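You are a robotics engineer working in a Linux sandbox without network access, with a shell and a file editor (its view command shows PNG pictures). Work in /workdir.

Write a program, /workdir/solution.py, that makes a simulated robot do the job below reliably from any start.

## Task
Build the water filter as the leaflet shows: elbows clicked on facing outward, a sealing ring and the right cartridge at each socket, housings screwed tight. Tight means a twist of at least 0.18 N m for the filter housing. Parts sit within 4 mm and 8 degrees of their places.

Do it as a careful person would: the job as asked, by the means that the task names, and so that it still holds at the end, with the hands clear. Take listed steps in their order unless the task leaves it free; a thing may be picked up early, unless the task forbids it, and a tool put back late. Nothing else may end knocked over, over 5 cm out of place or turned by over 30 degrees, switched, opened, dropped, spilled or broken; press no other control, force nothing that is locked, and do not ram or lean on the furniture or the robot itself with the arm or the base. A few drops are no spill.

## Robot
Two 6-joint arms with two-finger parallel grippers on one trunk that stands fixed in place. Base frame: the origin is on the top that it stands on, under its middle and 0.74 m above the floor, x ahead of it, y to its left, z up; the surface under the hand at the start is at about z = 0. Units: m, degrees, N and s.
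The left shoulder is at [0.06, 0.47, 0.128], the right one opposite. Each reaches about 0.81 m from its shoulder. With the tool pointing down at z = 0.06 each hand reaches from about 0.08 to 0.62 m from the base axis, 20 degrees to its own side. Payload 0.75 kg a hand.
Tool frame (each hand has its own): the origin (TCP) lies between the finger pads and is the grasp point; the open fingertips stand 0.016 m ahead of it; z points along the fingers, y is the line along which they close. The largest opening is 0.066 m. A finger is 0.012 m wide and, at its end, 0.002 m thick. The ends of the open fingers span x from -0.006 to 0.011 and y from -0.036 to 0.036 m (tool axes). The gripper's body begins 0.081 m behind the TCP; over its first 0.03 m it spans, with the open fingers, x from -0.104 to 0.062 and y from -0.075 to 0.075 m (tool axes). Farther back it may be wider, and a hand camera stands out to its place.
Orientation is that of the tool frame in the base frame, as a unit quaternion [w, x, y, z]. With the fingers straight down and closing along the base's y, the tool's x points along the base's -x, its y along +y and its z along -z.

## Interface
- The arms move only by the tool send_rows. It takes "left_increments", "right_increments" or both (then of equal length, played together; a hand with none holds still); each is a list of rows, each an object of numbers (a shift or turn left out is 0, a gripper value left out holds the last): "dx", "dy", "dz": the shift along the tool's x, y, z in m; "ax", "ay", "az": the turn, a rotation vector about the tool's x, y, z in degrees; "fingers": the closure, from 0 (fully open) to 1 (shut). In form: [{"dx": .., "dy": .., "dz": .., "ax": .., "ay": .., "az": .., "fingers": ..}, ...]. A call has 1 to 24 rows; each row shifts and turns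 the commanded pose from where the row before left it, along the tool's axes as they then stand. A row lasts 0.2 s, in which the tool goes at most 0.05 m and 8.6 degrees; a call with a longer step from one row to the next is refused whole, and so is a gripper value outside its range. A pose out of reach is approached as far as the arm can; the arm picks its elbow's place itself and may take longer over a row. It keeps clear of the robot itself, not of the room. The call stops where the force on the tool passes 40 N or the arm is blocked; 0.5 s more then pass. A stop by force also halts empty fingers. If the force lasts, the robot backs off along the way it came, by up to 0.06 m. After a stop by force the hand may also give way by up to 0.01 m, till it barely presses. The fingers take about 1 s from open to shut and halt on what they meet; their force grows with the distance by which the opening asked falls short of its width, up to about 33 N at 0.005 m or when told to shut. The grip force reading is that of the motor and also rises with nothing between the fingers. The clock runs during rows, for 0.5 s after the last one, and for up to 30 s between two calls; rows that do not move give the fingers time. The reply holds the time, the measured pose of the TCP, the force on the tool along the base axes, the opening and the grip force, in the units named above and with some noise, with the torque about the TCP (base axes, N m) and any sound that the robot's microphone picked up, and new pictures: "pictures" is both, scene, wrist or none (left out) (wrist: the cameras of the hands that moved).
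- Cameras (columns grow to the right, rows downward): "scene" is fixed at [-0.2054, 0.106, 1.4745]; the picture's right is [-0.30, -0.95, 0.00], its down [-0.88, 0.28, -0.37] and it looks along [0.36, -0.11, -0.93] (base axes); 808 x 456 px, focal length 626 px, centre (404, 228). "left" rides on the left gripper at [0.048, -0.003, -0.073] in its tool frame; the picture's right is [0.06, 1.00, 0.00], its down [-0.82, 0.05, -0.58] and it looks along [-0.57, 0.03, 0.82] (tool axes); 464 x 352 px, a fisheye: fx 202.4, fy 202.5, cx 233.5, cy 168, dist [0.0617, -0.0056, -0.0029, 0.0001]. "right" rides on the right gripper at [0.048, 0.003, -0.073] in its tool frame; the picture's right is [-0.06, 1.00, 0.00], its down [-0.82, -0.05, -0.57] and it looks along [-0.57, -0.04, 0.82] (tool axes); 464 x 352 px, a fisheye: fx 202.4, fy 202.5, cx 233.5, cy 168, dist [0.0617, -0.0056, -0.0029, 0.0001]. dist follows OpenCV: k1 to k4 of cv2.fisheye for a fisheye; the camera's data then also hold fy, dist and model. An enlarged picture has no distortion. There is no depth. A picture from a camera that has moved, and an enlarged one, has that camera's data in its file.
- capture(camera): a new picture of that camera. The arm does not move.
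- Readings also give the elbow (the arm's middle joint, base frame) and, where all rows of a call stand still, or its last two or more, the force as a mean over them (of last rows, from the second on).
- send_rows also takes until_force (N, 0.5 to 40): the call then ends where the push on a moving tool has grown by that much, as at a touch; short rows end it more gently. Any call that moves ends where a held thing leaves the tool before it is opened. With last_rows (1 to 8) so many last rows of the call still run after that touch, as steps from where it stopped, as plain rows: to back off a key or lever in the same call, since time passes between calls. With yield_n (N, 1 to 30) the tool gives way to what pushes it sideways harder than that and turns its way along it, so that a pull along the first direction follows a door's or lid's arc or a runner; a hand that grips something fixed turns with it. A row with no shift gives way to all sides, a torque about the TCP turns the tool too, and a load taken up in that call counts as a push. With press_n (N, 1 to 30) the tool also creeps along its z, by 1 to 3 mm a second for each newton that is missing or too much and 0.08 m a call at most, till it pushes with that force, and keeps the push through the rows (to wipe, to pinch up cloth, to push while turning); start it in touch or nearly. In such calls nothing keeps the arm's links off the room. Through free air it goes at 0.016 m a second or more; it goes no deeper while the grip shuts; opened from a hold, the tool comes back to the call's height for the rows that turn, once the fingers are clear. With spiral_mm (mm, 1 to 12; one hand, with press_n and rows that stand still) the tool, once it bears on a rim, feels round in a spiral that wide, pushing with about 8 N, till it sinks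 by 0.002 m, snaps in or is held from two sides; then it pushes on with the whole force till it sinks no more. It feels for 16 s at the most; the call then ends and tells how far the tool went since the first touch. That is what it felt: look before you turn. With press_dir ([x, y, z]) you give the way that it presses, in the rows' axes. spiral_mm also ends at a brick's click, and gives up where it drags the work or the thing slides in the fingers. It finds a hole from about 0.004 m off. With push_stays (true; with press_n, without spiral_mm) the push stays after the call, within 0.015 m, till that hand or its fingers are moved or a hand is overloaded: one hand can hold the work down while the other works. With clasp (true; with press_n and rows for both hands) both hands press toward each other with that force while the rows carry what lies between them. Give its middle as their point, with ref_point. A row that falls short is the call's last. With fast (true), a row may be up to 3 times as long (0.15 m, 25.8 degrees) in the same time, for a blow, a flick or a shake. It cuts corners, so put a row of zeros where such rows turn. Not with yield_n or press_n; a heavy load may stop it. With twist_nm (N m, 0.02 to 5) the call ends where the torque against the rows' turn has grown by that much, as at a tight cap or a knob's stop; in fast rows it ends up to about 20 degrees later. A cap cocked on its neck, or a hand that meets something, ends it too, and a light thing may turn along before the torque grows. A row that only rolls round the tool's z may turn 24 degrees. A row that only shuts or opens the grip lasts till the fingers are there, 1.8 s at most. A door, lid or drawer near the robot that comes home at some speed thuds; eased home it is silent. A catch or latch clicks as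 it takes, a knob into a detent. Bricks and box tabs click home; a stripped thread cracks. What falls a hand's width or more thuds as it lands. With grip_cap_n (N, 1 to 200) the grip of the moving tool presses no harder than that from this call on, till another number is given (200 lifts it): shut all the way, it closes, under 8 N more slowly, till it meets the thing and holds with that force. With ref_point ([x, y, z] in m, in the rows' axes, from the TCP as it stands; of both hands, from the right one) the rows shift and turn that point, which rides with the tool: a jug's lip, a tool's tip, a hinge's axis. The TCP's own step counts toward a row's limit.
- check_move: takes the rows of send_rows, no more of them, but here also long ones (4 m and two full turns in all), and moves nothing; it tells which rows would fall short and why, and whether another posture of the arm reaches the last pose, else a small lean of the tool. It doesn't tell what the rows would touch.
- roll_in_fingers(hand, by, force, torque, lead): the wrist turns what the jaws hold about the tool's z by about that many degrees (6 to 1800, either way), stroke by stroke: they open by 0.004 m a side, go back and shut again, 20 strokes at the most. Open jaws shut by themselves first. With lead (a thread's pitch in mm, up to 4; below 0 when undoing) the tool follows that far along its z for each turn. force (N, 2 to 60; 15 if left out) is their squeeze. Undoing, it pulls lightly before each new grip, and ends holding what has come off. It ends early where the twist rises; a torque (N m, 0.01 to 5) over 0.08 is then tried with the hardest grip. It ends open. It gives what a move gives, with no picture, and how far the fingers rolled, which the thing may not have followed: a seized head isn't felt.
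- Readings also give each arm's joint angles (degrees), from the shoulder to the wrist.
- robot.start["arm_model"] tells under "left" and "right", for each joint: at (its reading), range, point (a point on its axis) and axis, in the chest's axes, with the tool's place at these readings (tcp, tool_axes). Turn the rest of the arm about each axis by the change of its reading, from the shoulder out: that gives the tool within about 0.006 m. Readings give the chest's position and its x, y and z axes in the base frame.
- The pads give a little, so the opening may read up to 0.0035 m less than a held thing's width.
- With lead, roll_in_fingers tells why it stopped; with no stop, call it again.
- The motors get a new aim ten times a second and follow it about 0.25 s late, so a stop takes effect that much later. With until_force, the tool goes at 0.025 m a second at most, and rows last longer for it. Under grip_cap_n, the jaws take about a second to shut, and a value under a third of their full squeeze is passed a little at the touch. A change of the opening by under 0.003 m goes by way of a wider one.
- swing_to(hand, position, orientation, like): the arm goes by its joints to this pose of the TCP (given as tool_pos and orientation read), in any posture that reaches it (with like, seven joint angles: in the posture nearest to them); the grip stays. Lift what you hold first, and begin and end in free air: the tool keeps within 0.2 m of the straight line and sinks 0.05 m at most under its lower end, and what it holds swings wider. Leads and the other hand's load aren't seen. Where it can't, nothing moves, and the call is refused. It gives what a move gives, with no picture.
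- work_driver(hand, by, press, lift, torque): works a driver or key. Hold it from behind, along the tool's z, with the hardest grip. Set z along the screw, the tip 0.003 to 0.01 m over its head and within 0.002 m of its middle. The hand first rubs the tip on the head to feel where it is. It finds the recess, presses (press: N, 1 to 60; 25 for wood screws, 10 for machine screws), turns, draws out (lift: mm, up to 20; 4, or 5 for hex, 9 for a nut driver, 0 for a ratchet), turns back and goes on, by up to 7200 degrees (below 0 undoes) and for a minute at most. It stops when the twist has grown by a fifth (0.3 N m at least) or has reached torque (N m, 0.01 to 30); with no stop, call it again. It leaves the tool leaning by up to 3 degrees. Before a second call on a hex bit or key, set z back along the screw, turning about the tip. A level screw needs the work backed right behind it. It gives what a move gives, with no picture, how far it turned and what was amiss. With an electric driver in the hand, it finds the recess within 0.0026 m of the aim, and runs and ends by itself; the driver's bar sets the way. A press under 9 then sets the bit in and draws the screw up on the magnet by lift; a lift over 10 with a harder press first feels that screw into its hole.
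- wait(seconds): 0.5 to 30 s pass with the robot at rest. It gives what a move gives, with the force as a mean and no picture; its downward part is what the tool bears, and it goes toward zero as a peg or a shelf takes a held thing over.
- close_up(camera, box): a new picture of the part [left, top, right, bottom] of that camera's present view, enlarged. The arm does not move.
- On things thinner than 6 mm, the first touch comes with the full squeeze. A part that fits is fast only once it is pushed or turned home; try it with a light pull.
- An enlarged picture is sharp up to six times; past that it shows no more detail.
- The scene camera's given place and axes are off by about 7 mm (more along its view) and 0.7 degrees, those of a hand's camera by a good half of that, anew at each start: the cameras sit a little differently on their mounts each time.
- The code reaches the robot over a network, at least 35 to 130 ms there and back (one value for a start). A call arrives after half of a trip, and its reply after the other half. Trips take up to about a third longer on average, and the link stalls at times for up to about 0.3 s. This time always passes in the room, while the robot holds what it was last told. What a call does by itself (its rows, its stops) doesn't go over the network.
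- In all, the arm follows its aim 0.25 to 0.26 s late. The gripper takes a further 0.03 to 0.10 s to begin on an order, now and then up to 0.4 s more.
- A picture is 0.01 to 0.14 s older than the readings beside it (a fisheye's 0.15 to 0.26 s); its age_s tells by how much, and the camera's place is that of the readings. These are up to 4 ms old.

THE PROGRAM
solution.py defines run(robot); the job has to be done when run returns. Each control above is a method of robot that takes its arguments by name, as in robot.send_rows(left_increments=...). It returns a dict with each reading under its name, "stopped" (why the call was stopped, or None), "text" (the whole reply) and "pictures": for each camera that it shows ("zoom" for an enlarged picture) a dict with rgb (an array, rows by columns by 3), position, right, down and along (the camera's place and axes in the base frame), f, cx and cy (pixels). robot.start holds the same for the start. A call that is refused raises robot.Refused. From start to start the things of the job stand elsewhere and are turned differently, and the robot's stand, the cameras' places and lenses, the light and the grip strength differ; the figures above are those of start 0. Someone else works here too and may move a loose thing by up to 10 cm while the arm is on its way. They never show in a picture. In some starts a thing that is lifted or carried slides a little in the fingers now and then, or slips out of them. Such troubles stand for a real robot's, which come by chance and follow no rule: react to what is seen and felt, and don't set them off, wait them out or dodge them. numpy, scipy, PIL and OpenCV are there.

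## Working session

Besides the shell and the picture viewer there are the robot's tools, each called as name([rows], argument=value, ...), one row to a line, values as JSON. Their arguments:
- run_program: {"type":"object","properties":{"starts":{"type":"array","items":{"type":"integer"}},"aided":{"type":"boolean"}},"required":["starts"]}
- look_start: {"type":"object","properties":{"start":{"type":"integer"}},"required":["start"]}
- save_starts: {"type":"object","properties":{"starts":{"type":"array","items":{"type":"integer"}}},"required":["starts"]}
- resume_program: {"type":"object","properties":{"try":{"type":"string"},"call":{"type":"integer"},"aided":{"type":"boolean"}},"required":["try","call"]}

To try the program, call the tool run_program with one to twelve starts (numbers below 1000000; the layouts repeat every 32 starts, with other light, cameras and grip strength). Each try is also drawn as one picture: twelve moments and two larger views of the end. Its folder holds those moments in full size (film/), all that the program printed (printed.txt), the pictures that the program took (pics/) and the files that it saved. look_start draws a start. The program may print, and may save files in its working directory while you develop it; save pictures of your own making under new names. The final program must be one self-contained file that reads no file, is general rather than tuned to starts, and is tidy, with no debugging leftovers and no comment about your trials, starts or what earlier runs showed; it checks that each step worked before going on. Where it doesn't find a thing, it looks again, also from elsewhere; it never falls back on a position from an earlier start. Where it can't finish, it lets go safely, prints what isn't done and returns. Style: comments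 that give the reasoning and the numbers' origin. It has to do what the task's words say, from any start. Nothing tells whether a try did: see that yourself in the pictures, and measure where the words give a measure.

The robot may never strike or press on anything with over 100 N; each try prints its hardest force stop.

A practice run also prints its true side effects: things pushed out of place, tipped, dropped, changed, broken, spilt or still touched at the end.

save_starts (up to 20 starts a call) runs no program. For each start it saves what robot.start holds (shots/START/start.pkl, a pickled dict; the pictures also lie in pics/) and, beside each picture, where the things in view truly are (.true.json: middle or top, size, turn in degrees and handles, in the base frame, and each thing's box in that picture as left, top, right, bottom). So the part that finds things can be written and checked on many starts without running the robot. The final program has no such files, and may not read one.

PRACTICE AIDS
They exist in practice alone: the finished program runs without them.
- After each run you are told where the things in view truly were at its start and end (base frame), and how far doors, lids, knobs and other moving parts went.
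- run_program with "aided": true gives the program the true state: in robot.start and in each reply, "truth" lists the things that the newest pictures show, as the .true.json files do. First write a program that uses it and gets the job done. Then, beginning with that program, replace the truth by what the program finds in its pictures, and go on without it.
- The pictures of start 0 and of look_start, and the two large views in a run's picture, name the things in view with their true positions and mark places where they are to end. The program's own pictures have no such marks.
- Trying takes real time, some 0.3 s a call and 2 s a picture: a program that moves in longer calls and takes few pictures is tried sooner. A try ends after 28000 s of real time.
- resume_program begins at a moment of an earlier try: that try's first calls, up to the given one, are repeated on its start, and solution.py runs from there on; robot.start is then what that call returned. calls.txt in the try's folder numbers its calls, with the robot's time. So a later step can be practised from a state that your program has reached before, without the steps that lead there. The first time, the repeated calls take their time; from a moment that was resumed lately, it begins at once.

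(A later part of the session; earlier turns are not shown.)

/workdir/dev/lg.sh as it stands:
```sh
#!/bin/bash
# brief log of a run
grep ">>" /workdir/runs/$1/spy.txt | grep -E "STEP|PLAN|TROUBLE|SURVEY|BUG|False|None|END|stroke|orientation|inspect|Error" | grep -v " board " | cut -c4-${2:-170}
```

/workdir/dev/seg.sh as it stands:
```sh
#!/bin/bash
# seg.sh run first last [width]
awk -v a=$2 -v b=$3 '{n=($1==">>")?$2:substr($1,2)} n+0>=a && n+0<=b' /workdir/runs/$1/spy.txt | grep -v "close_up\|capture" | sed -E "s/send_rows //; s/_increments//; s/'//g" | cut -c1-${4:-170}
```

```bash
cd /workdir/dev; ./lg.sh 040_start35 | sed -n 1,24p; ./seg.sh 040_start35 205 232 170; ./seg.sh 040_start35 940 966 170
```

```text
77 SURVEY 25s missing [] leaflet True [True, True] base [238.7 -59.6] 3.9
77 STEP blue elbow t=120.1 real=229 cpu=30
85 orientation 0.95 3
85 inspect blue elbow [ 2.9  2.7 -0.1]mm [ 9.2 -9.9 -0.5]deg tilt 1 mid [ 209.6 -283.9   13.9]
85 PLAN blue elbow [ 209.6 -283.9   13.9] tilt 1 cost 2.1 right lean 1 grip 0 [ 2.9 -0.6 30.5]  1s
126 TROUBLE (soft) swivel -26.227011221785197
142 STEP green elbow t=269.6 real=435 cpu=55
152 orientation 0.71 3
152 inspect green elbow [ 1.5 -0.5  0. ]mm [-1.7 -5.2 -0.4]deg tilt 1 mid [ 253.1 -351.2   27.9]
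152 PLAN green elbow [ 253.1 -351.2   27.9] tilt 1 cost 2.9 right lean 19 grip 20 [ 7.4  1.6 35.3]  0s
155 see False sup 0.07 n11 [0. 0. 0.]mm [0. 0. 0.]deg
155 TROUBLE the green elbow is not where it was
196 SURVEY 23s missing [] leaflet True [True, True] base [239.4 -59.7] 3.8
196 STEP green elbow t=381.3 real=632 cpu=95
206 orientation 0.97 3
206 inspect green elbow [ 0.1 -1.3 -0.1]mm [16.2  1.6 -3.2]deg tilt 93 mid [ 288.  -390.5   22.1]
206 PLAN green elbow [ 288.  -390.5   22.1] tilt 93 cost 9.8 right lean 23 grip 70 [  6.1 -13.2  23.7] stage [100.5 131.2   9.3] 90 8s
219 TROUBLE the right arm finds no free path
221 TROUBLE the right arm finds no free path
221 TROUBLE (soft) lay down
221 TROUBLE the right arm cannot reach there
262 SURVEY 13s missing [] leaflet True [True, True] base [239.2 -60.2] 3.9
262 STEP green elbow t=553.5 real=828 cpu=144
269 orientation 0.98 3
#205 t=438.1 {right: 16} [0.2616, -0.4081, 0.0863] F[-0.4, -0.5, 1.4] M[-0.01, 0.06, -0.01] w=0.0657 
>> 206 orientation 0.97 3
>> 206 inspect green elbow [ 0.1 -1.3 -0.1]mm [16.2  1.6 -3.2]deg tilt 93 mid [ 288.  -390.5   22.1]
>> 206 PLAN green elbow [ 288.  -390.5   22.1] tilt 93 cost 9.8 right lean 23 grip 70 [  6.1 -13.2  23.7] stage [100.5 131.2   9.3] 90 8s
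>> 206 around
#207 t=464.5 {right: 2, grip_cap_n: 200} [0.2602, -0.4087, 0.0839] F[-1.0, 0.3, -0.6] M[0.01, 0.0, -0.02] w=0.0438 
#208 t=466.3 {right: 5} [0.2557, -0.3985, 0.0799] F[-0.3, -1.5, -0.6] M[0.1, -0.03, 0.02] w=0.0438 
>> 209 see True sup 0.98 n161 [0.5 0.9 3. ]mm [ 0.8 -0.3 -0.4]deg
#210 t=468.6 {right: 6} [0.2685, -0.3932, 0.0598] F[-0.5, -0.3, 1.9] M[-0.06, 0.07, -0.02] w=0.0438 
#211 t=469.8 {right: 3} [0.2657, -0.3936, 0.0553] F[-0.5, 0.1, 1.5] M[-0.03, 0.12, -0.02] w=0.0438 
#212 t=470.9 {right: 2} [0.2655, -0.3955, 0.0537] F[0.7, 0.2, 1.6] M[-0.07, 0.09, -0.01] w=0.0438 
>> 213 see True sup 0.95 n153 [ 0.4  0.  -0.2]mm [0.5 0.1 0.1]deg
#214 t=472.8 {right: 6} [0.2741, -0.3923, 0.0365] F[0.7, -0.7, 1.1] M[-0.07, 0.1, -0.02] w=0.0438 
#215 t=474.1 {right: 3} [0.2759, -0.3914, 0.0315] F[0.4, 0.3, 1.9] M[-0.03, 0.07, -0.07] w=0.0438 
#216 t=475.1 {right: 2} [0.2737, -0.3908, 0.0312] F[1.6, 1.8, -0.5] M[-0.02, 0.03, 0.01] w=0.0438 
#217 t=476.3 {right: 2, grip_cap_n: 200} [0.2736, -0.391, 0.0311] F[2.0, -0.3, -0.1] M[0.01, -0.04, -0.03] w=0.0322 
#218 t=478.3 {right: 7} [0.2733, -0.3928, 0.0691] F[0.9, 0.1, -2.5] M[0.01, -0.13, 0.07] w=0.0322 
>> 219 held True sup 1.00 n115 tool-in-part [ 0.4  0.2 -1.1] [-0.1  1.2  0.4] w 0.0322 foot [ 173.3 -277.4   33. ]mm [ 93.6 -46.7 -72.8]deg
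>> 219 TROUBLE the right arm finds no free path
>> 219 RECOVER
#220 t=482.8 {left: 2, grip_cap_n: 200} [0.2458, 0.4011, 0.2921] F[0.6, 0.0, -0.1] M[-0.04, 0.01, -0.03] w=0.0659 
#221 t=483.8 {left: 2, grip_cap_n: 200} [0.2458, 0.4011, 0.2921] F[-0.8, -0.1, 0.3] M[0.0, 0.02, -0.04] w=0.0659 
>> 221 TROUBLE the right arm finds no free path
>> 221 TROUBLE (soft) lay down
>> 221 TROUBLE the right arm cannot reach there
#222 t=491.5 {right: 14} [0.418, -0.5443, 0.124] F[-1.8, 0.1, 0.7] M[0.08, 0.04, 0.04] w=0.0322 
#223 t=496.9 {right: 17, until_force: 6} [0.4198, -0.5385, 0.0175] F[-0.4, 0.3, 4.3] M[0.03, 0.08, 0.04] w=0.0322 
#224 t=498.1 {right: 2, grip_cap_n: 200} [0.4194, -0.5383, 0.0156] F[-0.8, 1.1, 0.8] M[0.01, -0.02, -0.05] w=0.0442 
#225 t=499.8 {right: 5} [0.4116, -0.5404, 0.0347] F[3.1, -0.3, -2.0] M[-0.03, -0.1, -0.02] w=0.0442 
#226 t=501.6 {right: 6} [0.3974, -0.5459, 0.0643] F[2.6, -0.8, -0.7] M[0.0, -0.09, -0.04] w=0.0442 
#227 t=503.0 {right: 2, grip_cap_n: 200} [0.3966, -0.5466, 0.0649] F[2.5, -0.6, -0.2] M[0.06, 0.08, 0.03] w=0.0658 
#228 t=506.0 {right: 12} [0.2513, -0.4215, 0.2923] F[-0.3, -0.2, -2.1] M[0.03, -0.09, 0.02] w=0.0658 
#229 t=508.3 {left: 8} [0.2782, 0.3942, 0.3687] F[-1.4, 0.8, -3.1] M[-0.04, -0.08, -0.03] w=0.0659 
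#231 t=510.4 {left: 7} [0.2262, 0.3834, 0.3567] F[1.1, -0.4, 2.4] M[0.01, -0.09, 0.02] w=0.0659 
#940 t=1654.8 {right: 7} [0.1588, -0.0536, 0.2082] F[0.0, -0.3, -2.2] M[0.07, -0.05, 0.01] w=0.066 
>> 941 base sup 0.96 n106 [-0.6  0.1 -0.1]mm [0.  0.1 0. ]deg local [-0.4  0.1 -0.1]mm [0.  0.1 0. ]deg
>> 942 see True sup 0.88 n126 [ 0.7 -0.1  0.1]mm [-0.3 -0.3  0. ]deg
>> 942 SEATED filter housing True
>> 942 SCREW
>> 942 stroke left 180 lean 0
#943 t=1659.1 {right: 14} [0.2514, -0.4226, 0.2909] F[0.6, 0.6, 2.0] M[-0.03, -0.03, -0.02] w=0.066 
#944 t=1660.3 {left: 2, grip_cap_n: 200} [0.2455, 0.4023, 0.2908] F[-0.2, -0.3, -0.2] M[0.05, 0.04, -0.02] w=0.0662 
#945 t=1664.3 {left: 17} [0.1497, -0.0385, 0.2035] F[-0.6, 2.6, 0.3] M[0.08, 0.02, -0.02] w=0.0662 
>> 946 see True sup 0.85 n124 [ 0.1 -1.2  1. ]mm [0.1 0.2 0. ]deg
#947 t=1666.4 {left: 5} [0.1521, -0.0408, 0.1919] F[1.6, -9.7, 3.2] M[0.13, 0.03, -0.03] w=0.0662 
#948 t=1667.6 {left: 3} [0.15, -0.041, 0.1881] F[2.0, -7.2, 3.7] M[0.12, 0.05, -0.05] w=0.0662 
#949 t=1668.7 {left: 2} [0.1499, -0.0396, 0.1847] F[1.8, -9.0, 2.6] M[0.09, 0.07, -0.03] w=0.0662 
#950 t=1669.7 {left: 2} [0.149, -0.0402, 0.1865] F[1.5, -6.2, 1.7] M[0.11, 0.04, -0.02] w=0.0662 
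>> 951 see True sup 0.90 n132 [ 0.6 -0.   0.1]mm [ 0.  -0.1 -0. ]deg
#952 t=1671.7 {left: 6} [0.151, -0.0393, 0.1635] F[1.8, -8.9, 1.7] M[0.16, 0.01, -0.02] w=0.0662 
#953 t=1672.7 {left: 2} [0.1493, -0.0404, 0.163] F[2.2, -7.7, 1.1] M[0.12, 0.06, 0.0] w=0.0662 
#954 t=1674.1 {left: 2, grip_cap_n: 200} [0.1493, -0.0402, 0.1626] F[0.1, 0.3, -0.5] M[-0.25, -0.02, 0.03] w=0.0531 
#955 t=1680.8 {left: 24, twist_nm: 0.15} [0.1495, -0.0391, 0.1616] F[0.6, -2.5, 0.1] M[-0.1, -0.03, 0.08] w=0.0531 
#956 t=1686.2 {left: 24, twist_nm: 0.15} [0.1497, -0.0387, 0.1606] F[-0.2, 1.0, -3.1] M[0.01, 0.05, 0.03] w=0.0531 
#957 t=1689.6 {left: 14, twist_nm: 0.15} [0.1495, -0.0388, 0.1601] F[-1.9, 8.9, -0.8] M[-0.58, -0.1, 0.04] w=0.0531 
>> 957 twist -0.01 z 156.5 F [-1.9  8.9 -0.8]
#958 t=1690.8 {left: 2, grip_cap_n: 200} [0.1497, -0.0388, 0.1595] F[-1.2, 5.2, -1.7] M[-0.11, 0.0, 0.01] w=0.0658 
#959 t=1692.4 {left: 5} [0.1498, -0.0384, 0.179] F[-0.7, 5.9, -1.6] M[-0.12, -0.02, -0.02] w=0.0658 
#960 t=1694.3 {left: 6} [0.1502, -0.0396, 0.2137] F[-1.6, 5.2, -2.5] M[-0.13, 0.01, 0.02] w=0.0658 
#961 t=1695.3 {left: 2, grip_cap_n: 200} [0.1503, -0.0397, 0.2138] F[-1.3, 3.9, -2.3] M[-0.1, -0.03, 0.0] w=0.0658 
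#962 t=1700.8 {left: 24} [0.1494, -0.0403, 0.2166] F[2.8, -7.2, 1.8] M[0.12, -0.02, -0.01] w=0.0658 
#963 t=1702.0 {left: 3} [0.1498, -0.0403, 0.2162] F[2.0, -7.3, 2.4] M[0.05, 0.06, -0.03] w=0.0658 
>> 964 see False sup 0.60 n89 [0. 0. 0.]mm [0. 0. 0.]deg
>> 964 TROUBLE the filter housing is not where it was
>> 964 RECOVER
#965 t=1703.5 {left: 2, grip_cap_n: 200} [0.1497, -0.0402, 0.2165] F[1.9, -7.2, 1.9] M[0.09, 0.06, -0.03] w=0.0658 
#966 t=1704.5 {left: 2} [0.1497, -0.0401, 0.2167] F[1.8, -6.2, 2.3] M[0.06, 0.04, -0.05] w=0.0658 
```

```bash
cd /workdir; ls; ls src dev; wc -l src/*; cat src/85_fit.py
```

```text
dev
old
pics
runs
shots
solution.py
src
start0
tmp
dev:
__pycache__
aid.py
basefit.py
be.py
build.py
cal3.py
cal4.py
cam0.py
cm.py
col.py
col2.py
det1.py
det2.py
det3.py
det4.py
e.py
e1.py
e2.py
e3.py
ed.py
el.py
exp1.py
fingerfit.py
fo.py
fz.py
geomfit.py
kin0.py
kinfit.py
kinfit2.py
kk.py
lf.py
lg.sh
lh.py
lk4.py
load.py
look0.py
m.py
mc.py
mont.py
parts1.py
parts2.py
parts3.py
parts4.py
pl1.py
pl2.py
pl3.py
q1.py
q2.py
q3.py
q4.py
q5.py
reach.py
s.sh
seg.sh
st.py
st2.py
stem.py
stic.py
stic2.py
sv.py
sv2.py
t1.py
t2.py
t3.py
t4.py
t5.py
t6.py
t7.py
t8.py
tail.py
tail_plain.py
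tr.sh

src:
00_head.py
10_geometry.py
20_vision.py
30_shapes.py
40_arm.py
50_room.py
60_find.py
70_bench.py
75_plan.py
80_handle.py
85_fit.py
90_job.py
    12 src/00_head.py
   114 src/10_geometry.py
   316 src/20_vision.py
   412 src/30_shapes.py
   404 src/40_arm.py
   189 src/50_room.py
   200 src/60_find.py
   268 src/70_bench.py
   177 src/75_plan.py
   242 src/80_handle.py
   226 src/85_fit.py
   139 src/90_job.py
  2699 total
# ---------------------------------------------------------------------------
# Fitting parts to the base, and screwing the housings tight.
# ---------------------------------------------------------------------------

# A housing sinks two turns of its 4 mm thread. The task asks for 0.18 N m; friction adds up to
# 0.14 N m to the wrist's reading, and from about 0.6 N m on the loose base turns along.
PITCH, THREAD, TIGHT = 0.004, 0.008, 0.37
# Where the fingers hold it for turning: the middle of its cap.
CAP = 0.114 * Z


class Fitting(Handling):
    def find_base(self, arm):
        """The base's pose as the hand sees it now, or None. It may have been nudged."""
        bench, picture = self.bench, arm.picture()
        for shift, degrees in ((0.0005, 0.2), (0.005, 3)):
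            base = bench.sight(arm, arm.view(picture), bench.base, shift, degrees)
            if base is not None:
                return base
        return None

    def base_from_here(self, arm):
        """The base's pose as seen from here, which cancels the calibration's error, or else as it is known."""
        base = self.find_base(arm) if self.bench.base_in_sight(arm, [arm.tool])[0] > 1 else None
        return self.bench.base.pose if base is None else base

    def seek_base(self, arm, near):
        """Makes sure of the base from higher up, in a posture as like the given tool pose as may be."""
        bench = self.bench
        views = bench.viewpoints(arm, bench.base.pose[:3, 3], (0.3, 0.36), (0, 15, 30, 45), (-25, 0, 25), range(-90, 91, 45))
        poses = np.array([shifted(near, 0.06 * Z), *views])
        poses = poses[bench.space(arm).clearance_at(poses) > 0.01]
        unlike = np.linalg.norm(arm.joints_for(poses) - arm.joints_for(near), axis=1)
        unlike += 500 * ramp(-bench.base_in_sight(arm, poses), -1.5, -1)
        for tool in poses[np.argsort(unlike)[:12:3]]:
            if bench.visit(arm, tool) and self.find_base(arm) is not None:
                return
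        raise Trouble("the base is not where it was")

    def hover(self, arm, seat):
        """Brings the held part over its seat, anew if it slid on the way. Gives the seat as turned to suit the hand."""
        bench, part = self.bench, arm.holding
        for go in [self.seek_base] + 3 * [bench.travel]:
            goal = self.planner.best_pose(arm, [bench.base.pose @ seat], part.clears + HEADROOM - part.drop)
            seat, in_hand = inv(bench.base.pose) @ goal, arm.in_hand
            self.aim = goal @ inv(in_hand)
            go(arm, shifted(self.aim, (part.clears + HEADROOM) * Z))
            if not self.see_held(arm):
                raise Trouble(f"the {part.name} was not seen in the hand")
            if go == bench.travel and is_near(arm.in_hand, in_hand, 0.004, 5):
                break
        return seat

    def has_entered(self, arm, goal):
        self.see_held(arm)
        return arm.load[2, 3] - goal[2, 3] < arm.holding.entry - 0.0025

    def insert(self, arm, seat):
        """Puts the held part onto its stem, socket or spigot. Gives the seat as turned to suit the hand."""
        part = arm.holding
        seat = self.hover(arm, seat)
        base, arm.retreat = self.base_from_here(arm), arm.tool
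        self.bench.link.sounds.clear()
        # If it catches on the rim and cannot feel its way in, the aim is tried a millimetre to each side.
        for aside in np.vstack([np.zeros(3), circle(0.001, n=4)]):
            if not self.lower(arm, base @ seat, part.entry + 0.007, 0.012):
                raise Trouble(f"something is in the way of the {part.name}")
            base = self.base_from_here(arm)
            self.see_held(arm)
            goal = shifted(base @ seat, aside)
            arm.settle(shifted(goal, (part.entry + 0.003) * Z) @ inv(arm.in_hand), arm.in_hand[:3, 3], 0.0006, 6)
            self.lower(arm, goal, part.entry - 0.005, 0.003)
            if self.has_entered(arm, goal):
                break
            if part.push:
                arm.press(max(part.push, 8), 4, spiral_mm=3)
                if self.has_entered(arm, goal):
                    break
        else:
            raise Trouble(f"the {part.name} does not go onto its place")
        # The guide has centred it by now, better than any picture could.
        self.push_home(arm, shifted(goal, (arm.load - goal)[:3, 3] * [1, 1, 0]))
        self.let_go(arm)
        return seat

    def push_home(self, arm, goal):
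        part, sounds = arm.holding, self.bench.link.sounds
        if part.kind != "elbow":
            self.lower(arm, goal, part.drop + 0.001, 0.005)
            if part.push:
                arm.press(part.push, 5)
            return
        for more in (0, 4, 8):
            if sounds[-1:] != ["snap"]:
                arm.press(part.push + more, 10)
        if sounds[-1:] != ["snap"]:
            raise Trouble(f"the {part.name} did not click")

    def three_looks(self, part, arm):
        """Yields the arm that has just left a part, if there is one, and then arms at other sides of it."""
        return itertools.islice(itertools.chain([arm] if arm else [], self.lookouts(part)), 3)

    def is_seated(self, part, seat, arm=None):
        """Whether a round part is seen to sit in its place."""
        part.pose = self.bench.base.pose @ seat
        for arm in self.three_looks(part, arm):
            part.pose = goal = self.base_from_here(arm) @ seat
            if self.see(arm, part, 0.003):
                miss = (part.pose - goal)[:3, 3]
                # The task allows 4 mm and 8 degrees. A part can only be this low where its guide centres it.
                if np.hypot(*miss[:2]) < 0.006 and miss[2] < 0.0035 and part.tilt < 6:
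                    return True
        return False

    # -- Screwing.

    def stroke(self, housing):
        """The arm, the grip on the cap and the degrees of the longest clockwise stroke with the least lean.

        The far socket may be out of reach of an upright hand. A leaning one goes round the housing's axis."""
        bench, azimuths, options = self.bench, np.arange(360, -360, -10), []
        for arm, lean in itertools.product(bench.arms, (0, 7, -7, 14, -14, 21, -21)):
            tools = np.array([pose(apply(housing.pose, CAP), leaning(azimuth, lean)) for azimuth in azimuths])
            q, space = arm.joints_for(tools), Space(arm, bench.blocks([housing]), OPEN)
            gaps = np.minimum(space.clearance(q), space.clearance_at(backed(tools, STAND_OFF)))
            # A nearly straight arm is too stiff along itself to give way to the housing.
            good = (gaps > 0.004) & (q[:, 2] > 32)
            good[1:] &= np.abs(np.diff(q, axis=0)).max(1) < 25
            for first in range(36):
                count = np.cumprod(good[first:first + 19]).sum()
                if count > 6:
                    merit = count - 0.6 * abs(lean) - np.abs(q[first:first + count, 5]).max() / 100 + q[first, 2] / 100
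                    options.append((merit, arm, inv(housing.pose) @ tools[first], 10 * (count - 1)))
        if not options:
            raise Trouble("no hand can turn the housing")
        return max(options, key=lambda option: option[0])[1:]

    def twist(self, arm):
        """The torque against a clockwise turn. Only the last joint bears it, and that has little friction."""
        return -arm.reading("moment") @ arm.read_pose[:3, 2]

    def tighten(self, arm, cap):
        """Turns on in small steps, each of which adds 0.15 N m at the thread's end; whether the housing is tight."""
        twists = [self.twist(arm)]
        while len(twists) < 5 or (twists[-1] > 0.15 and len(twists) < 16):
            # A twist that is high and stays so has the base turning along.
            if twists[-1] > TIGHT or sum(twist > TIGHT - 0.08 for twist in twists) > 3:
                return True
            arm.glide(turned(arm.tool, cap, -1.5))
            twists.append(self.twist(arm))
        return False

    def turn_on(self, arm, cap, degrees):
        """Makes a stroke, to its end or until the housing is tight; whether it is."""
        # Aiming a little deeper than the thread leads keeps the hand from lifting the base.
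        path = arm.joints_for([shifted(turned(arm.tool, cap, -yaw), -(0.0015 + PITCH * yaw / 360) * Z)
                               for yaw in range(10, degrees + 1, 10)])
        while len(path):
            stopped = arm.follow(path, 0.08, twist_nm=0.15)
            if stopped and "torque" not in stopped:
                raise Trouble(f"the {arm.side} hand met something")
            if (stopped or self.twist(arm) > 0.15) and self.tighten(arm, cap):
                return True
            # It was the joints' friction that stopped it.
            path = path[np.abs(path - arm.joints).max(1).argmin() + 1:] if stopped else []
        return False

    def screw(self, housing):
        """Turns a housing that rests on its thread until it is tight. Gives the arm that did it."""
        housing.pose = upright = self.bench.base.pose @ housing.seat
        arm, grip_pose, degrees = self.stroke(housing)
        sinking = PITCH * degrees / 360
        # The loose base slides by a few millimetres under a stroke, so each begins with a new look.
        for _ in range(int(1.5 * THREAD / sinking) + 1):
            self.reach(arm, housing, grip_pose)
            self.squeeze(arm, housing, grip_pose)
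            self.bench.base.loosen(0.003, 1)
            # Closing has drawn the cap to the middle between the fingers.
            cap = apply(arm.tool, apply(inv(arm.tool) @ housing.pose, CAP) * [1, 0, 1])
            is_tight = self.turn_on(arm, cap, degrees)
            self.withdraw(arm, OPEN)
            if is_tight:
                return arm
            housing.pose = pose(cap - CAP - sinking * Z, upright[:3, :3])
        raise Trouble("the housing does not get tight")

    # -- Aiming the spouts.

    def spout_miss(self, arm, elbow):
        """By how many degrees a clicked elbow has to turn to face outward, or None if it does not show."""
        goal = self.base_from_here(arm) @ elbow.seat
        view, loose = self.close_view(arm, elbow, goal, 0.02), spread(0.002, (1, 1, 10))
        # The least turn that fits well is taken.
        for yaw in sorted(range(-180, 180, 20), key=abs):
            found = fit_near(view, elbow.outline, goal @ pose(axes=rz(yaw)), loose)
            if found.support > 0.85 and found.count > 40:
                elbow.pose = found.pose
                return heading((inv(found.pose) @ goal)[:3, 0])
        return None

    def swivel(self, elbow, degrees):
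        """Turns a clicked elbow on its stem. Gives the arm that did it."""
        grips, stem = usable(elbow, elbow.grips()), elbow.pose[:3, 3]
        merits = sum(self.planner.table(elbow, turned(elbow.pose, stem, yaw), grips, 0) for yaw in (0, degrees))
        if merits.max() == -np.inf:
            raise Trouble(f"no hand can turn the {elbow.name}")
        k, _, g = np.unravel_index(merits.argmax(), merits.shape)
        arm = self.bench.arms[k]
        self.reach(arm, elbow, grips[g])
        self.squeeze(arm, elbow, grips[g])
        arm.glide(turned(arm.tool, elbow.pose[:3, 3], degrees), 0.04)
        self.withdraw(arm, elbow.opening)
        return arm

    def face_outward(self, elbow, arm=None):
        """Looks at a clicked elbow, and turns it if it is off by over half of the 8 degrees that the task allows."""
        for _ in range(4):
            elbow.pose, misses = self.bench.base.pose @ elbow.seat, []
            for arm in self.three_looks(elbow, arm):
                misses += [miss for miss in [self.spout_miss(arm, elbow)] if miss is not None]
                if misses and abs(np.median(misses)) < 4:
                    return
            if not misses:
                raise Trouble(f"the {elbow.name} was not seen on its stem")
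            arm = self.swivel(elbow, np.median(misses))
        raise Trouble(f"the {elbow.name} does not face outward")
```

```bash
cd /workdir; cat src/90_job.py; cat dev/tail.py; cat dev/build.py
```

```text
# ---------------------------------------------------------------------------
# The job, in the leaflet's order.
# ---------------------------------------------------------------------------

ATTEMPTS = 7
# A picture that shows nothing of what is sought may also end in a fit that cannot be solved.
SETBACKS = (Trouble, ArithmeticError, LookupError, ValueError)


class Job:
    def __init__(self, robot):
        self.bench = Bench(robot)
        self.hands = Fitting(self.bench)
        self.tight, self.is_checked = [], False

    def steps(self):
        """(the parts of which one is needed, its seat on the base) for each step."""
        bench = self.bench
        # The blue elbow goes on IN and the green one on OUT, each with its spout away from the other.
        steps = [([elbow], pose((*stem, elbow.level), rz(yaw))) for elbow, stem, yaw in zip(bench.elbows, STEMS, (180, 0))]
        for parts in (bench.rings, bench.cartridges, bench.housings):
            seats = [pose((*socket, parts[0].level)) for socket in SOCKETS]
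            # The farthest socket comes first, so that the hand need not reach over what it has fitted.
            for k in np.argsort([-apply(bench.base.pose, seat[:3, 3])[0] for seat in seats]):
                steps.append(([parts[k]] if parts is bench.cartridges else parts, seats[k]))
        return steps

    def prepare(self):
        bench = self.bench
        for arm in bench.arms:
            bench.rest(arm)
        for arm in bench.arms:
            bench.calibrate(arm)
            bench.rest(arm)
        bench.survey()

    def recover(self):
        self.hands.planner.shunned.append(self.hands.aim)
        # The mishap may have nudged the base.
        self.bench.base.loosen(0.003, 1)
        for arm in self.bench.arms:
            self.hands.free_hand(arm)
        self.bench.survey()

    def fit(self, parts, seat):
        """Brings whichever of the loose parts is easiest to handle to the seat."""
        hands, goal = self.hands, self.bench.base.pose @ seat
        loose = [part for part in parts if part.pose is not None and part.seat is None]
        if not loose:
            raise Trouble(f"no {parts[0].name} was found")
        # After a mishap one may lie on the seat, in the way of the others or even as it should.
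        there = [part for part in loose if np.linalg.norm(part.middle - apply(goal, part.centroid)) < 0.03]
        part = min(there or loose, key=lambda part: hands.planner.plan(part, seat, direct_only=True).cost)
        if there and part.kind != "elbow":
            lies = part.pose
            if hands.is_seated(part, seat):
                part.seat = seat
                return
            part.pose = lies
        hands.inspect(part)
        hands.make_room(part)
        for _ in range(6):
            move = hands.choose_move(part, seat)
            if not hands.pick(part, move):
                continue
            if move.stage is None:
                return self.confirm(part, hands.insert(move.arm, seat), move.arm)
            hands.set_down(move.arm, [move.stage])
        raise Trouble(f"the {part.name} gets no nearer to its place")

    def confirm(self, part, seat, arm):
        if part.kind == "elbow":
            # It has clicked, so it is on its stem, whichever way it faces.
            part.seat = seat
            self.hands.face_outward(part, arm)
        elif self.hands.is_seated(part, seat, arm):
            part.seat = seat
        else:
            raise Trouble(f"the {part.name} does not sit right")

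    def screw(self, housing):
        arm = self.hands.screw(housing)
        self.confirm(housing, shifted(housing.seat, -THREAD * Z), arm)
        self.tight.append(housing)

    def fitted(self, parts, seat):
        """The one of the parts that has been fitted there, or None."""
        return next((part for part in parts if part.seat is not None and gap(part.seat, seat)[0] < 0.02), None)

    def is_done(self, parts, seat):
        part = self.fitted(parts, seat)
        return part is not None and (part.kind != "housing" or part in self.tight)

    def do(self, parts, seat):
        if self.fitted(parts, seat) is None:
            self.fit(parts, seat)
        if not self.is_done(parts, seat):
            self.screw(self.fitted(parts, seat))

    def persist(self, step, *arguments):
        """Tries a step until it works, with the hands cleared and the table looked over anew in between."""
        for attempt in range(ATTEMPTS):
            try:
                if attempt and step != self.prepare:
                    self.recover()
                return step(*arguments)
            except SETBACKS as setback:
                print(f"Setback: {setback}.")
        raise Trouble(f"{ATTEMPTS} attempts at a step have failed")

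    def build(self):
        self.persist(self.prepare)
        for parts, seat in self.steps():
            self.persist(self.do, parts, seat)
        # A passing finger may have turned an elbow since it was fitted.
        for elbow in self.bench.elbows:
            self.persist(self.hands.face_outward, elbow)
        self.is_checked = True

    def finish(self):
        for arm in self.bench.arms:
            try:
                self.hands.free_hand(arm)
                self.bench.rest(arm)
            except SETBACKS as setback:
                print(f"The {arm.side} hand could not be cleared: {setback}.")
        undone = [parts[0].name for parts, seat in self.steps() if not self.is_done(parts, seat)]
        undone += [] if self.is_checked else ["last check of the elbows"]
        print(f"Not done: {', '.join(undone)}." if undone else "The filter is built.")


def run(robot):
    job = Job(robot)
    try:
        job.build()
    except Trouble as trouble:
        print(f"Giving up: {trouble}.")
    finally:
        job.finish()

# ===================== development tail =====================
import pickle, time, traceback, sys, types, os
np.set_printoptions(suppress=True, linewidth=200)
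_m = types.ModuleType('sol'); sys.modules['sol'] = _m
for _k, _v in list(globals().items()):
    if isinstance(_v, (type, types.FunctionType)) and _v.__module__ == __name__ and not _k.startswith('_'):
        _v.__module__ = 'sol'; setattr(_m, _k, _v)
class Spy:
    def __init__(s, robot):
        s.r = robot; s.start = robot.start; s.Refused = robot.Refused; s.n = 0; s.f = open('spy.txt', 'w'); s.t = 0; s.t0 = time.time(); s.last = None
    def __getattr__(s, name):
        def f(**k):
            r = getattr(s.r, name)(**k); s.n += 1; s.t = r.get('t', s.t); s.last = r.get('truth') or s.last
            d = {a: (len(b) if 'increments' in a else b) for a, b in k.items() if a != 'press_dir'}
            extra = [l for l in r['text'].split('\n') if not l.startswith(('left_', 'right_', 'chest', 't:', 'left joints', 'right joints', 'truth')) and 'times; it has' not in l]
            side = 'left' if 'left_increments' in k or k.get('hand') == 'left' else 'right'
            s.f.write(f"#{s.n} t={s.t} {name} {d} {r.get(side+'_tool_pos','')} F{r.get(side+'_contact_force','')} M{r.get(side+'_moment','')} w={r.get(side+'_grip_width','')} {' | '.join(extra)[:300]}\n"); s.f.flush()
            return r
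        return f
def say(*a):
    R.f.write(f'>> {R.n} ' + ' '.join(str(x) for x in a) + '\n'); R.f.flush()
def mm(v): return np.round(np.asarray(v) * 1000, 1)
def dd(A, B):
    d = difference(A, B); M = A[:3, :3]; return f"{mm(M@d[:3])}mm {np.round(np.degrees(M@d[3:]),1)}deg"
def overlay(view, shape, T, name):
    im = np.clip(np.exp(view.log) - 12, 0, 255).astype(np.uint8); im[~view.free] = im[~view.free] // 2 + np.array([0, 60, 0], np.uint8)
    for u in projected(view, visible_edges(view, shape, T), T)[0]:
        if np.abs(u).max() < 5000: cv2.circle(im, tuple(np.rint(u).astype(int).tolist()), 1 if view.fisheye is None and view.size[0] > 300 else 0, (255, 0, 255), -1)
    cv2.imwrite(f'o{R.n:04d}_{name}.jpg', im[:, :, ::-1])
def keep(name, *things):
    def slim(v):
        if isinstance(v, list): return [slim(x) for x in v]
        if isinstance(v, View): v = copy.copy(v); v._blurred = {}; v.log = v.log.astype(np.float16)
        return v
    pickle.dump([slim(v) for v in things], open(f'k{R.n:04d}_{name}.pkl', 'wb'))
def patch(owner, name):
    def deco(fn):
        old = owner[name] if isinstance(owner, dict) else getattr(owner, name)
        new = lambda *a, **k: fn(old, *a, **k)
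        owner.__setitem__(name, new) if isinstance(owner, dict) else setattr(owner, name, new)
    return deco
G = globals(); LAST = []
@patch(G, 'fit_near')
def _(old, view, shape, T, cov):
    f = old(view, shape, T, cov); LAST.append((view, shape, T, cov, f)); return f
def lastfit(name):
    if not LAST: return ''
    v, shape, T, cov, f = max(LAST, key=lambda e: e[4].support); n = len(LAST); overlay(v, shape, f.pose, name)
    if f.support < .8: keep(name, v, shape.__self__, T, cov)
    LAST.clear(); return f"sup {f.support:.2f} n{f.count}" + (f" x{n}" if n > 1 else '')
@patch(Handling, 'see')
def _(old, s, arm, part, *a):
    T = part.pose; ok = old(s, arm, part, *a); say('see', ok, lastfit('see'), dd(T, part.pose)); return ok
@patch(Handling, 'see_held')
def _(old, s, arm):
    T = arm.in_hand; ok = old(s, arm); d = difference(inv(T), inv(arm.in_hand))
    say('held', ok, lastfit('held'), 'tool-in-part', mm(d[:3]), np.round(np.degrees(d[3:]), 1), 'w', arm.width, ('foot ' + dd(s.goal, arm.tool @ arm.in_hand)) if getattr(s, 'goal', None) is not None else ''); return ok
@patch(Handling, 'inspect')
def _(old, s, part):
    if not part.is_in_doubt: return
    T = part.pose; G['INSPECT'] = True
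    try: old(s, part)
    finally: G['INSPECT'] = False
    say('inspect', part.name, dd(T, part.pose), 'tilt', round(part.tilt), 'mid', mm(part.middle))
INSPECT = False
@patch(G, 'orientation')
def _(old, views, part):
    f = old(views, part)
    if INSPECT:
        say('orientation', round(f.support, 2), len(views)); keep('inspect', views, part)
        for i, v in enumerate(views): overlay(v, part.outline, f.pose, f'inspect{i}')
    return f
@patch(Handling, 'check_surroundings')
def _(old, s, arm, target, tool):
    LAST.clear()
    try: old(s, arm, target, tool)
    finally:
        say('around', *[f"{shape.__self__.name[:3]} {f.support:.2f}/{f.visible/len(shape(apply(inv(T),v.eye)).arrays()[0]):.1f} {mm(apply(f.pose,shape.__self__.centroid)-apply(T,shape.__self__.centroid))}" for v, shape, T, cov, f in LAST]); LAST.clear()
@patch(Planner, 'plan')
def _(old, s, part, seat, direct_only=False):
    t = time.process_time(); m = old(s, part, seat, direct_only)
    if not direct_only: say('PLAN', part.name, mm(part.middle), 'tilt', round(part.tilt), 'NONE' if m.arm is None else f"cost {m.cost:.1f} {m.arm.side} lean {angle((m.rest@m.grip)[:3,2],-Z):.0f} grip {angle(m.grip[:3,2],-Z):.0f} {mm(m.grip[:3,3])}", '' if m.stage is None else f'stage {mm(m.stage[:3,3])} {angle(m.stage[:3,2],Z):.0f}', f'{time.process_time()-t:.0f}s')
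    return m
@patch(Fitting, 'find_base')
def _(old, s, arm):
    B = s.bench.base.pose; plain = G['fit']; seen = []
    def spy(views, shape, T, *a, **k):
        f = plain(views, shape, T, *a, **k); seen.append((views[0], f)); return f
    G['fit'] = spy
    try: b = old(s, arm)
    finally: G['fit'] = plain
    v, f = max(seen, key=lambda e: e[1].support); overlay(v, base_outline, f.pose, 'base')
    if b is None: keep('base', v, B)
    say('base', f'sup {f.support:.2f} n{f.count}', None if b is None else dd(B, b), '' if b is None else 'local ' + dd(s.bench.base.pose, b)); return b
@patch(Handling, 'lower')
def _(old, s, arm, goal, height, step):
    s.goal = goal; n = R.n; r = old(s, arm, goal, height, step); say(f'lower {height*1000:.0f} ({R.n-n})', dd(goal, arm.tool @ arm.in_hand), 'F', arm.reading('contact_force')); return r
@patch(Fitting, 'is_seated')
def _(old, s, part, seat, arm=None):
    s.goal = None; r = old(s, part, seat, arm); say('SEATED', part.name, r); return r
@patch(Fitting, 'stroke')
def _(old, s, h):
    arm, g, d = old(s, h); say('stroke', arm.side, d, 'lean', round(angle(g[:3, 2], -Z))); return arm, g, d
@patch(Fitting, 'spout_miss')
def _(old, s, arm, elbow):
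    LAST.clear(); r = old(s, arm, elbow); say('SPOUT', elbow.name, None if r is None else round(r, 1), lastfit('spout')); return r
@patch(Fitting, 'swivel')
def _(old, s, elbow, degrees):
    say('TROUBLE (soft) swivel', degrees); return old(s, elbow, degrees)
@patch(Fitting, 'twist')
def _(old, s, arm):
    r = old(s, arm); say('twist', round(r, 2), 'z', mm(arm.tool[2, 3]), 'F', arm.reading('contact_force')); return r
@patch(Calibration, 'sight')
def _(old, s, arm, view, mark):
    E = mark.pose; r = old(s, arm, view, mark)
    if mark is not s.base: say('board', arm.side, None if r is None else dd(E, r))
    return r
@patch(Bench, 'survey')
def _(old, s):
    t = time.process_time(); old(s); say('SURVEY', f'{time.process_time()-t:.0f}s', 'missing', [p.name for p in s.parts if p.pose is None], 'leaflet', s.leaflet is not None, [b.found for b in s.boards], 'base', mm(s.base.pose[:2, 3]), round(heading(s.base.pose[:3, 0]), 1))
@patch(Trouble, '__init__')
def _(old, s, *a):
    old(s, *a); say('TROUBLE', *a)
def checkpoint(job):
    link = job.bench.link; r, rep = link.robot, link.reply; link.robot = None; link.reply = {k: v for k, v in rep.items() if k != 'pictures'}
    pickle.dump(job, open(f'ck_{R.n}.pkl', 'wb')); link.robot, link.reply = r, rep
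@patch(Job, 'do')
def _(old, s, parts, seat):
    try: _do(old, s, parts, seat)
    except Trouble: raise
    except Exception: say('BUG', traceback.format_exc()); raise
def _do(old, s, parts, seat):
    if not s.is_done(parts, seat):
        checkpoint(s); say('STEP', parts[0].name, f't={R.t} real={time.time()-R.t0:.0f} cpu={time.process_time():.0f}')
        if STOP_AT and parts[0].kind == STOP_AT: s.finish = lambda: None; raise KeyboardInterrupt
    old(s, parts, seat)
@patch(Handling, 'pick')
def _(old, s, part, move):
    r = old(s, part, move)
    if not r: say('TROUBLE (soft) put back')
    return r
@patch(Handling, 'lay_down')
def _(old, s, arm):
    say('TROUBLE (soft) lay down'); old(s, arm)
@patch(Planner, 'blocker')
def _(old, s, part):
    r = old(s, part)
    if r is not None: say('TROUBLE (soft) blocker', r.name, mm(r.middle))
    return r
@patch(Job, 'recover')
def _(old, s):
    say('RECOVER'); old(s)
@patch(Fitting, 'screw')
def _(old, s, h):
    checkpoint(JOB); say('SCREW'); return old(s, h)
START = os.getcwd().split('start')[-1]
EARLY, LATE = ('35', '57'), ('50', '63')
@patch(Fitting, 'insert')
def _(old, s, arm, seat):
    if arm.holding.kind == 'elbow' and START in EARLY:
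        say('SABOTAGE'); old(s, arm, seat @ pose(axes=rz(25 if arm.holding.colour == 'blue' else -10))); return seat
    return old(s, arm, seat)
DONE = []
@patch(Fitting, 'face_outward')
def _(old, s, elbow, arm=None):
    if arm is None:
        checkpoint(JOB); say('STEP last check', elbow.name)
    if arm is None and START in LATE and elbow not in DONE:
        DONE.append(elbow); say('SABOTAGE'); elbow.pose = s.bench.base.pose @ elbow.seat; s.swivel(elbow, 12 if elbow.colour == 'blue' else -30)
    return old(s, elbow, arm)
_run = run
def run(robot):
    global R, JOB
    R = Spy(robot); RESUME = RESUMES.get(os.getcwd().split('start')[-1])
    try:
        if RESUME:
            JOB = pickle.load(open(f'/workdir/runs/{RESUME[0]}/ck_{RESUME[1]}.pkl', 'rb')); link = JOB.bench.link
            link.sounds = []; link.robot, link.reply, R.n = R, {**link.reply, **R.start}, RESUME[1]; JOB.prepare = lambda: None
        else: JOB = Job(R)
        job = JOB; plain = G['Job']
        if RESUME: del JOB.prepare; plain.prepare = lambda s: None
        G['Job'] = lambda r: job
        _run(R)
    except KeyboardInterrupt: pass
    except Exception: say(traceback.format_exc()); print(traceback.format_exc()[-700:])
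    say('END', f't={R.t} real={time.time()-R.t0:.0f} cpu={time.process_time():.0f}')
"""build.py [final] | [run call] [stop=kind]"""
import glob,sys
text='\n\n'.join(open(f).read().rstrip('\n')+'\n' for f in sorted(glob.glob('/workdir/src/*.py')))
a=sys.argv[1:]
if a!=['final']:
    stop=[x[5:] for x in a if x.startswith('stop=')]; a=[x for x in a if not x.startswith('stop=')]
    text+=open('/workdir/dev/tail.py').read()+f"RESUMES={ {x.split("start")[1]:(x,int(n)) for x,n in zip(a[::2],a[1::2])} }\nSTOP_AT={stop[0] if stop else None!r}\n"
open('/workdir/solution.py','w').write(text); compile(text,'s','exec'); print(text.count('\n'),'lines')
```

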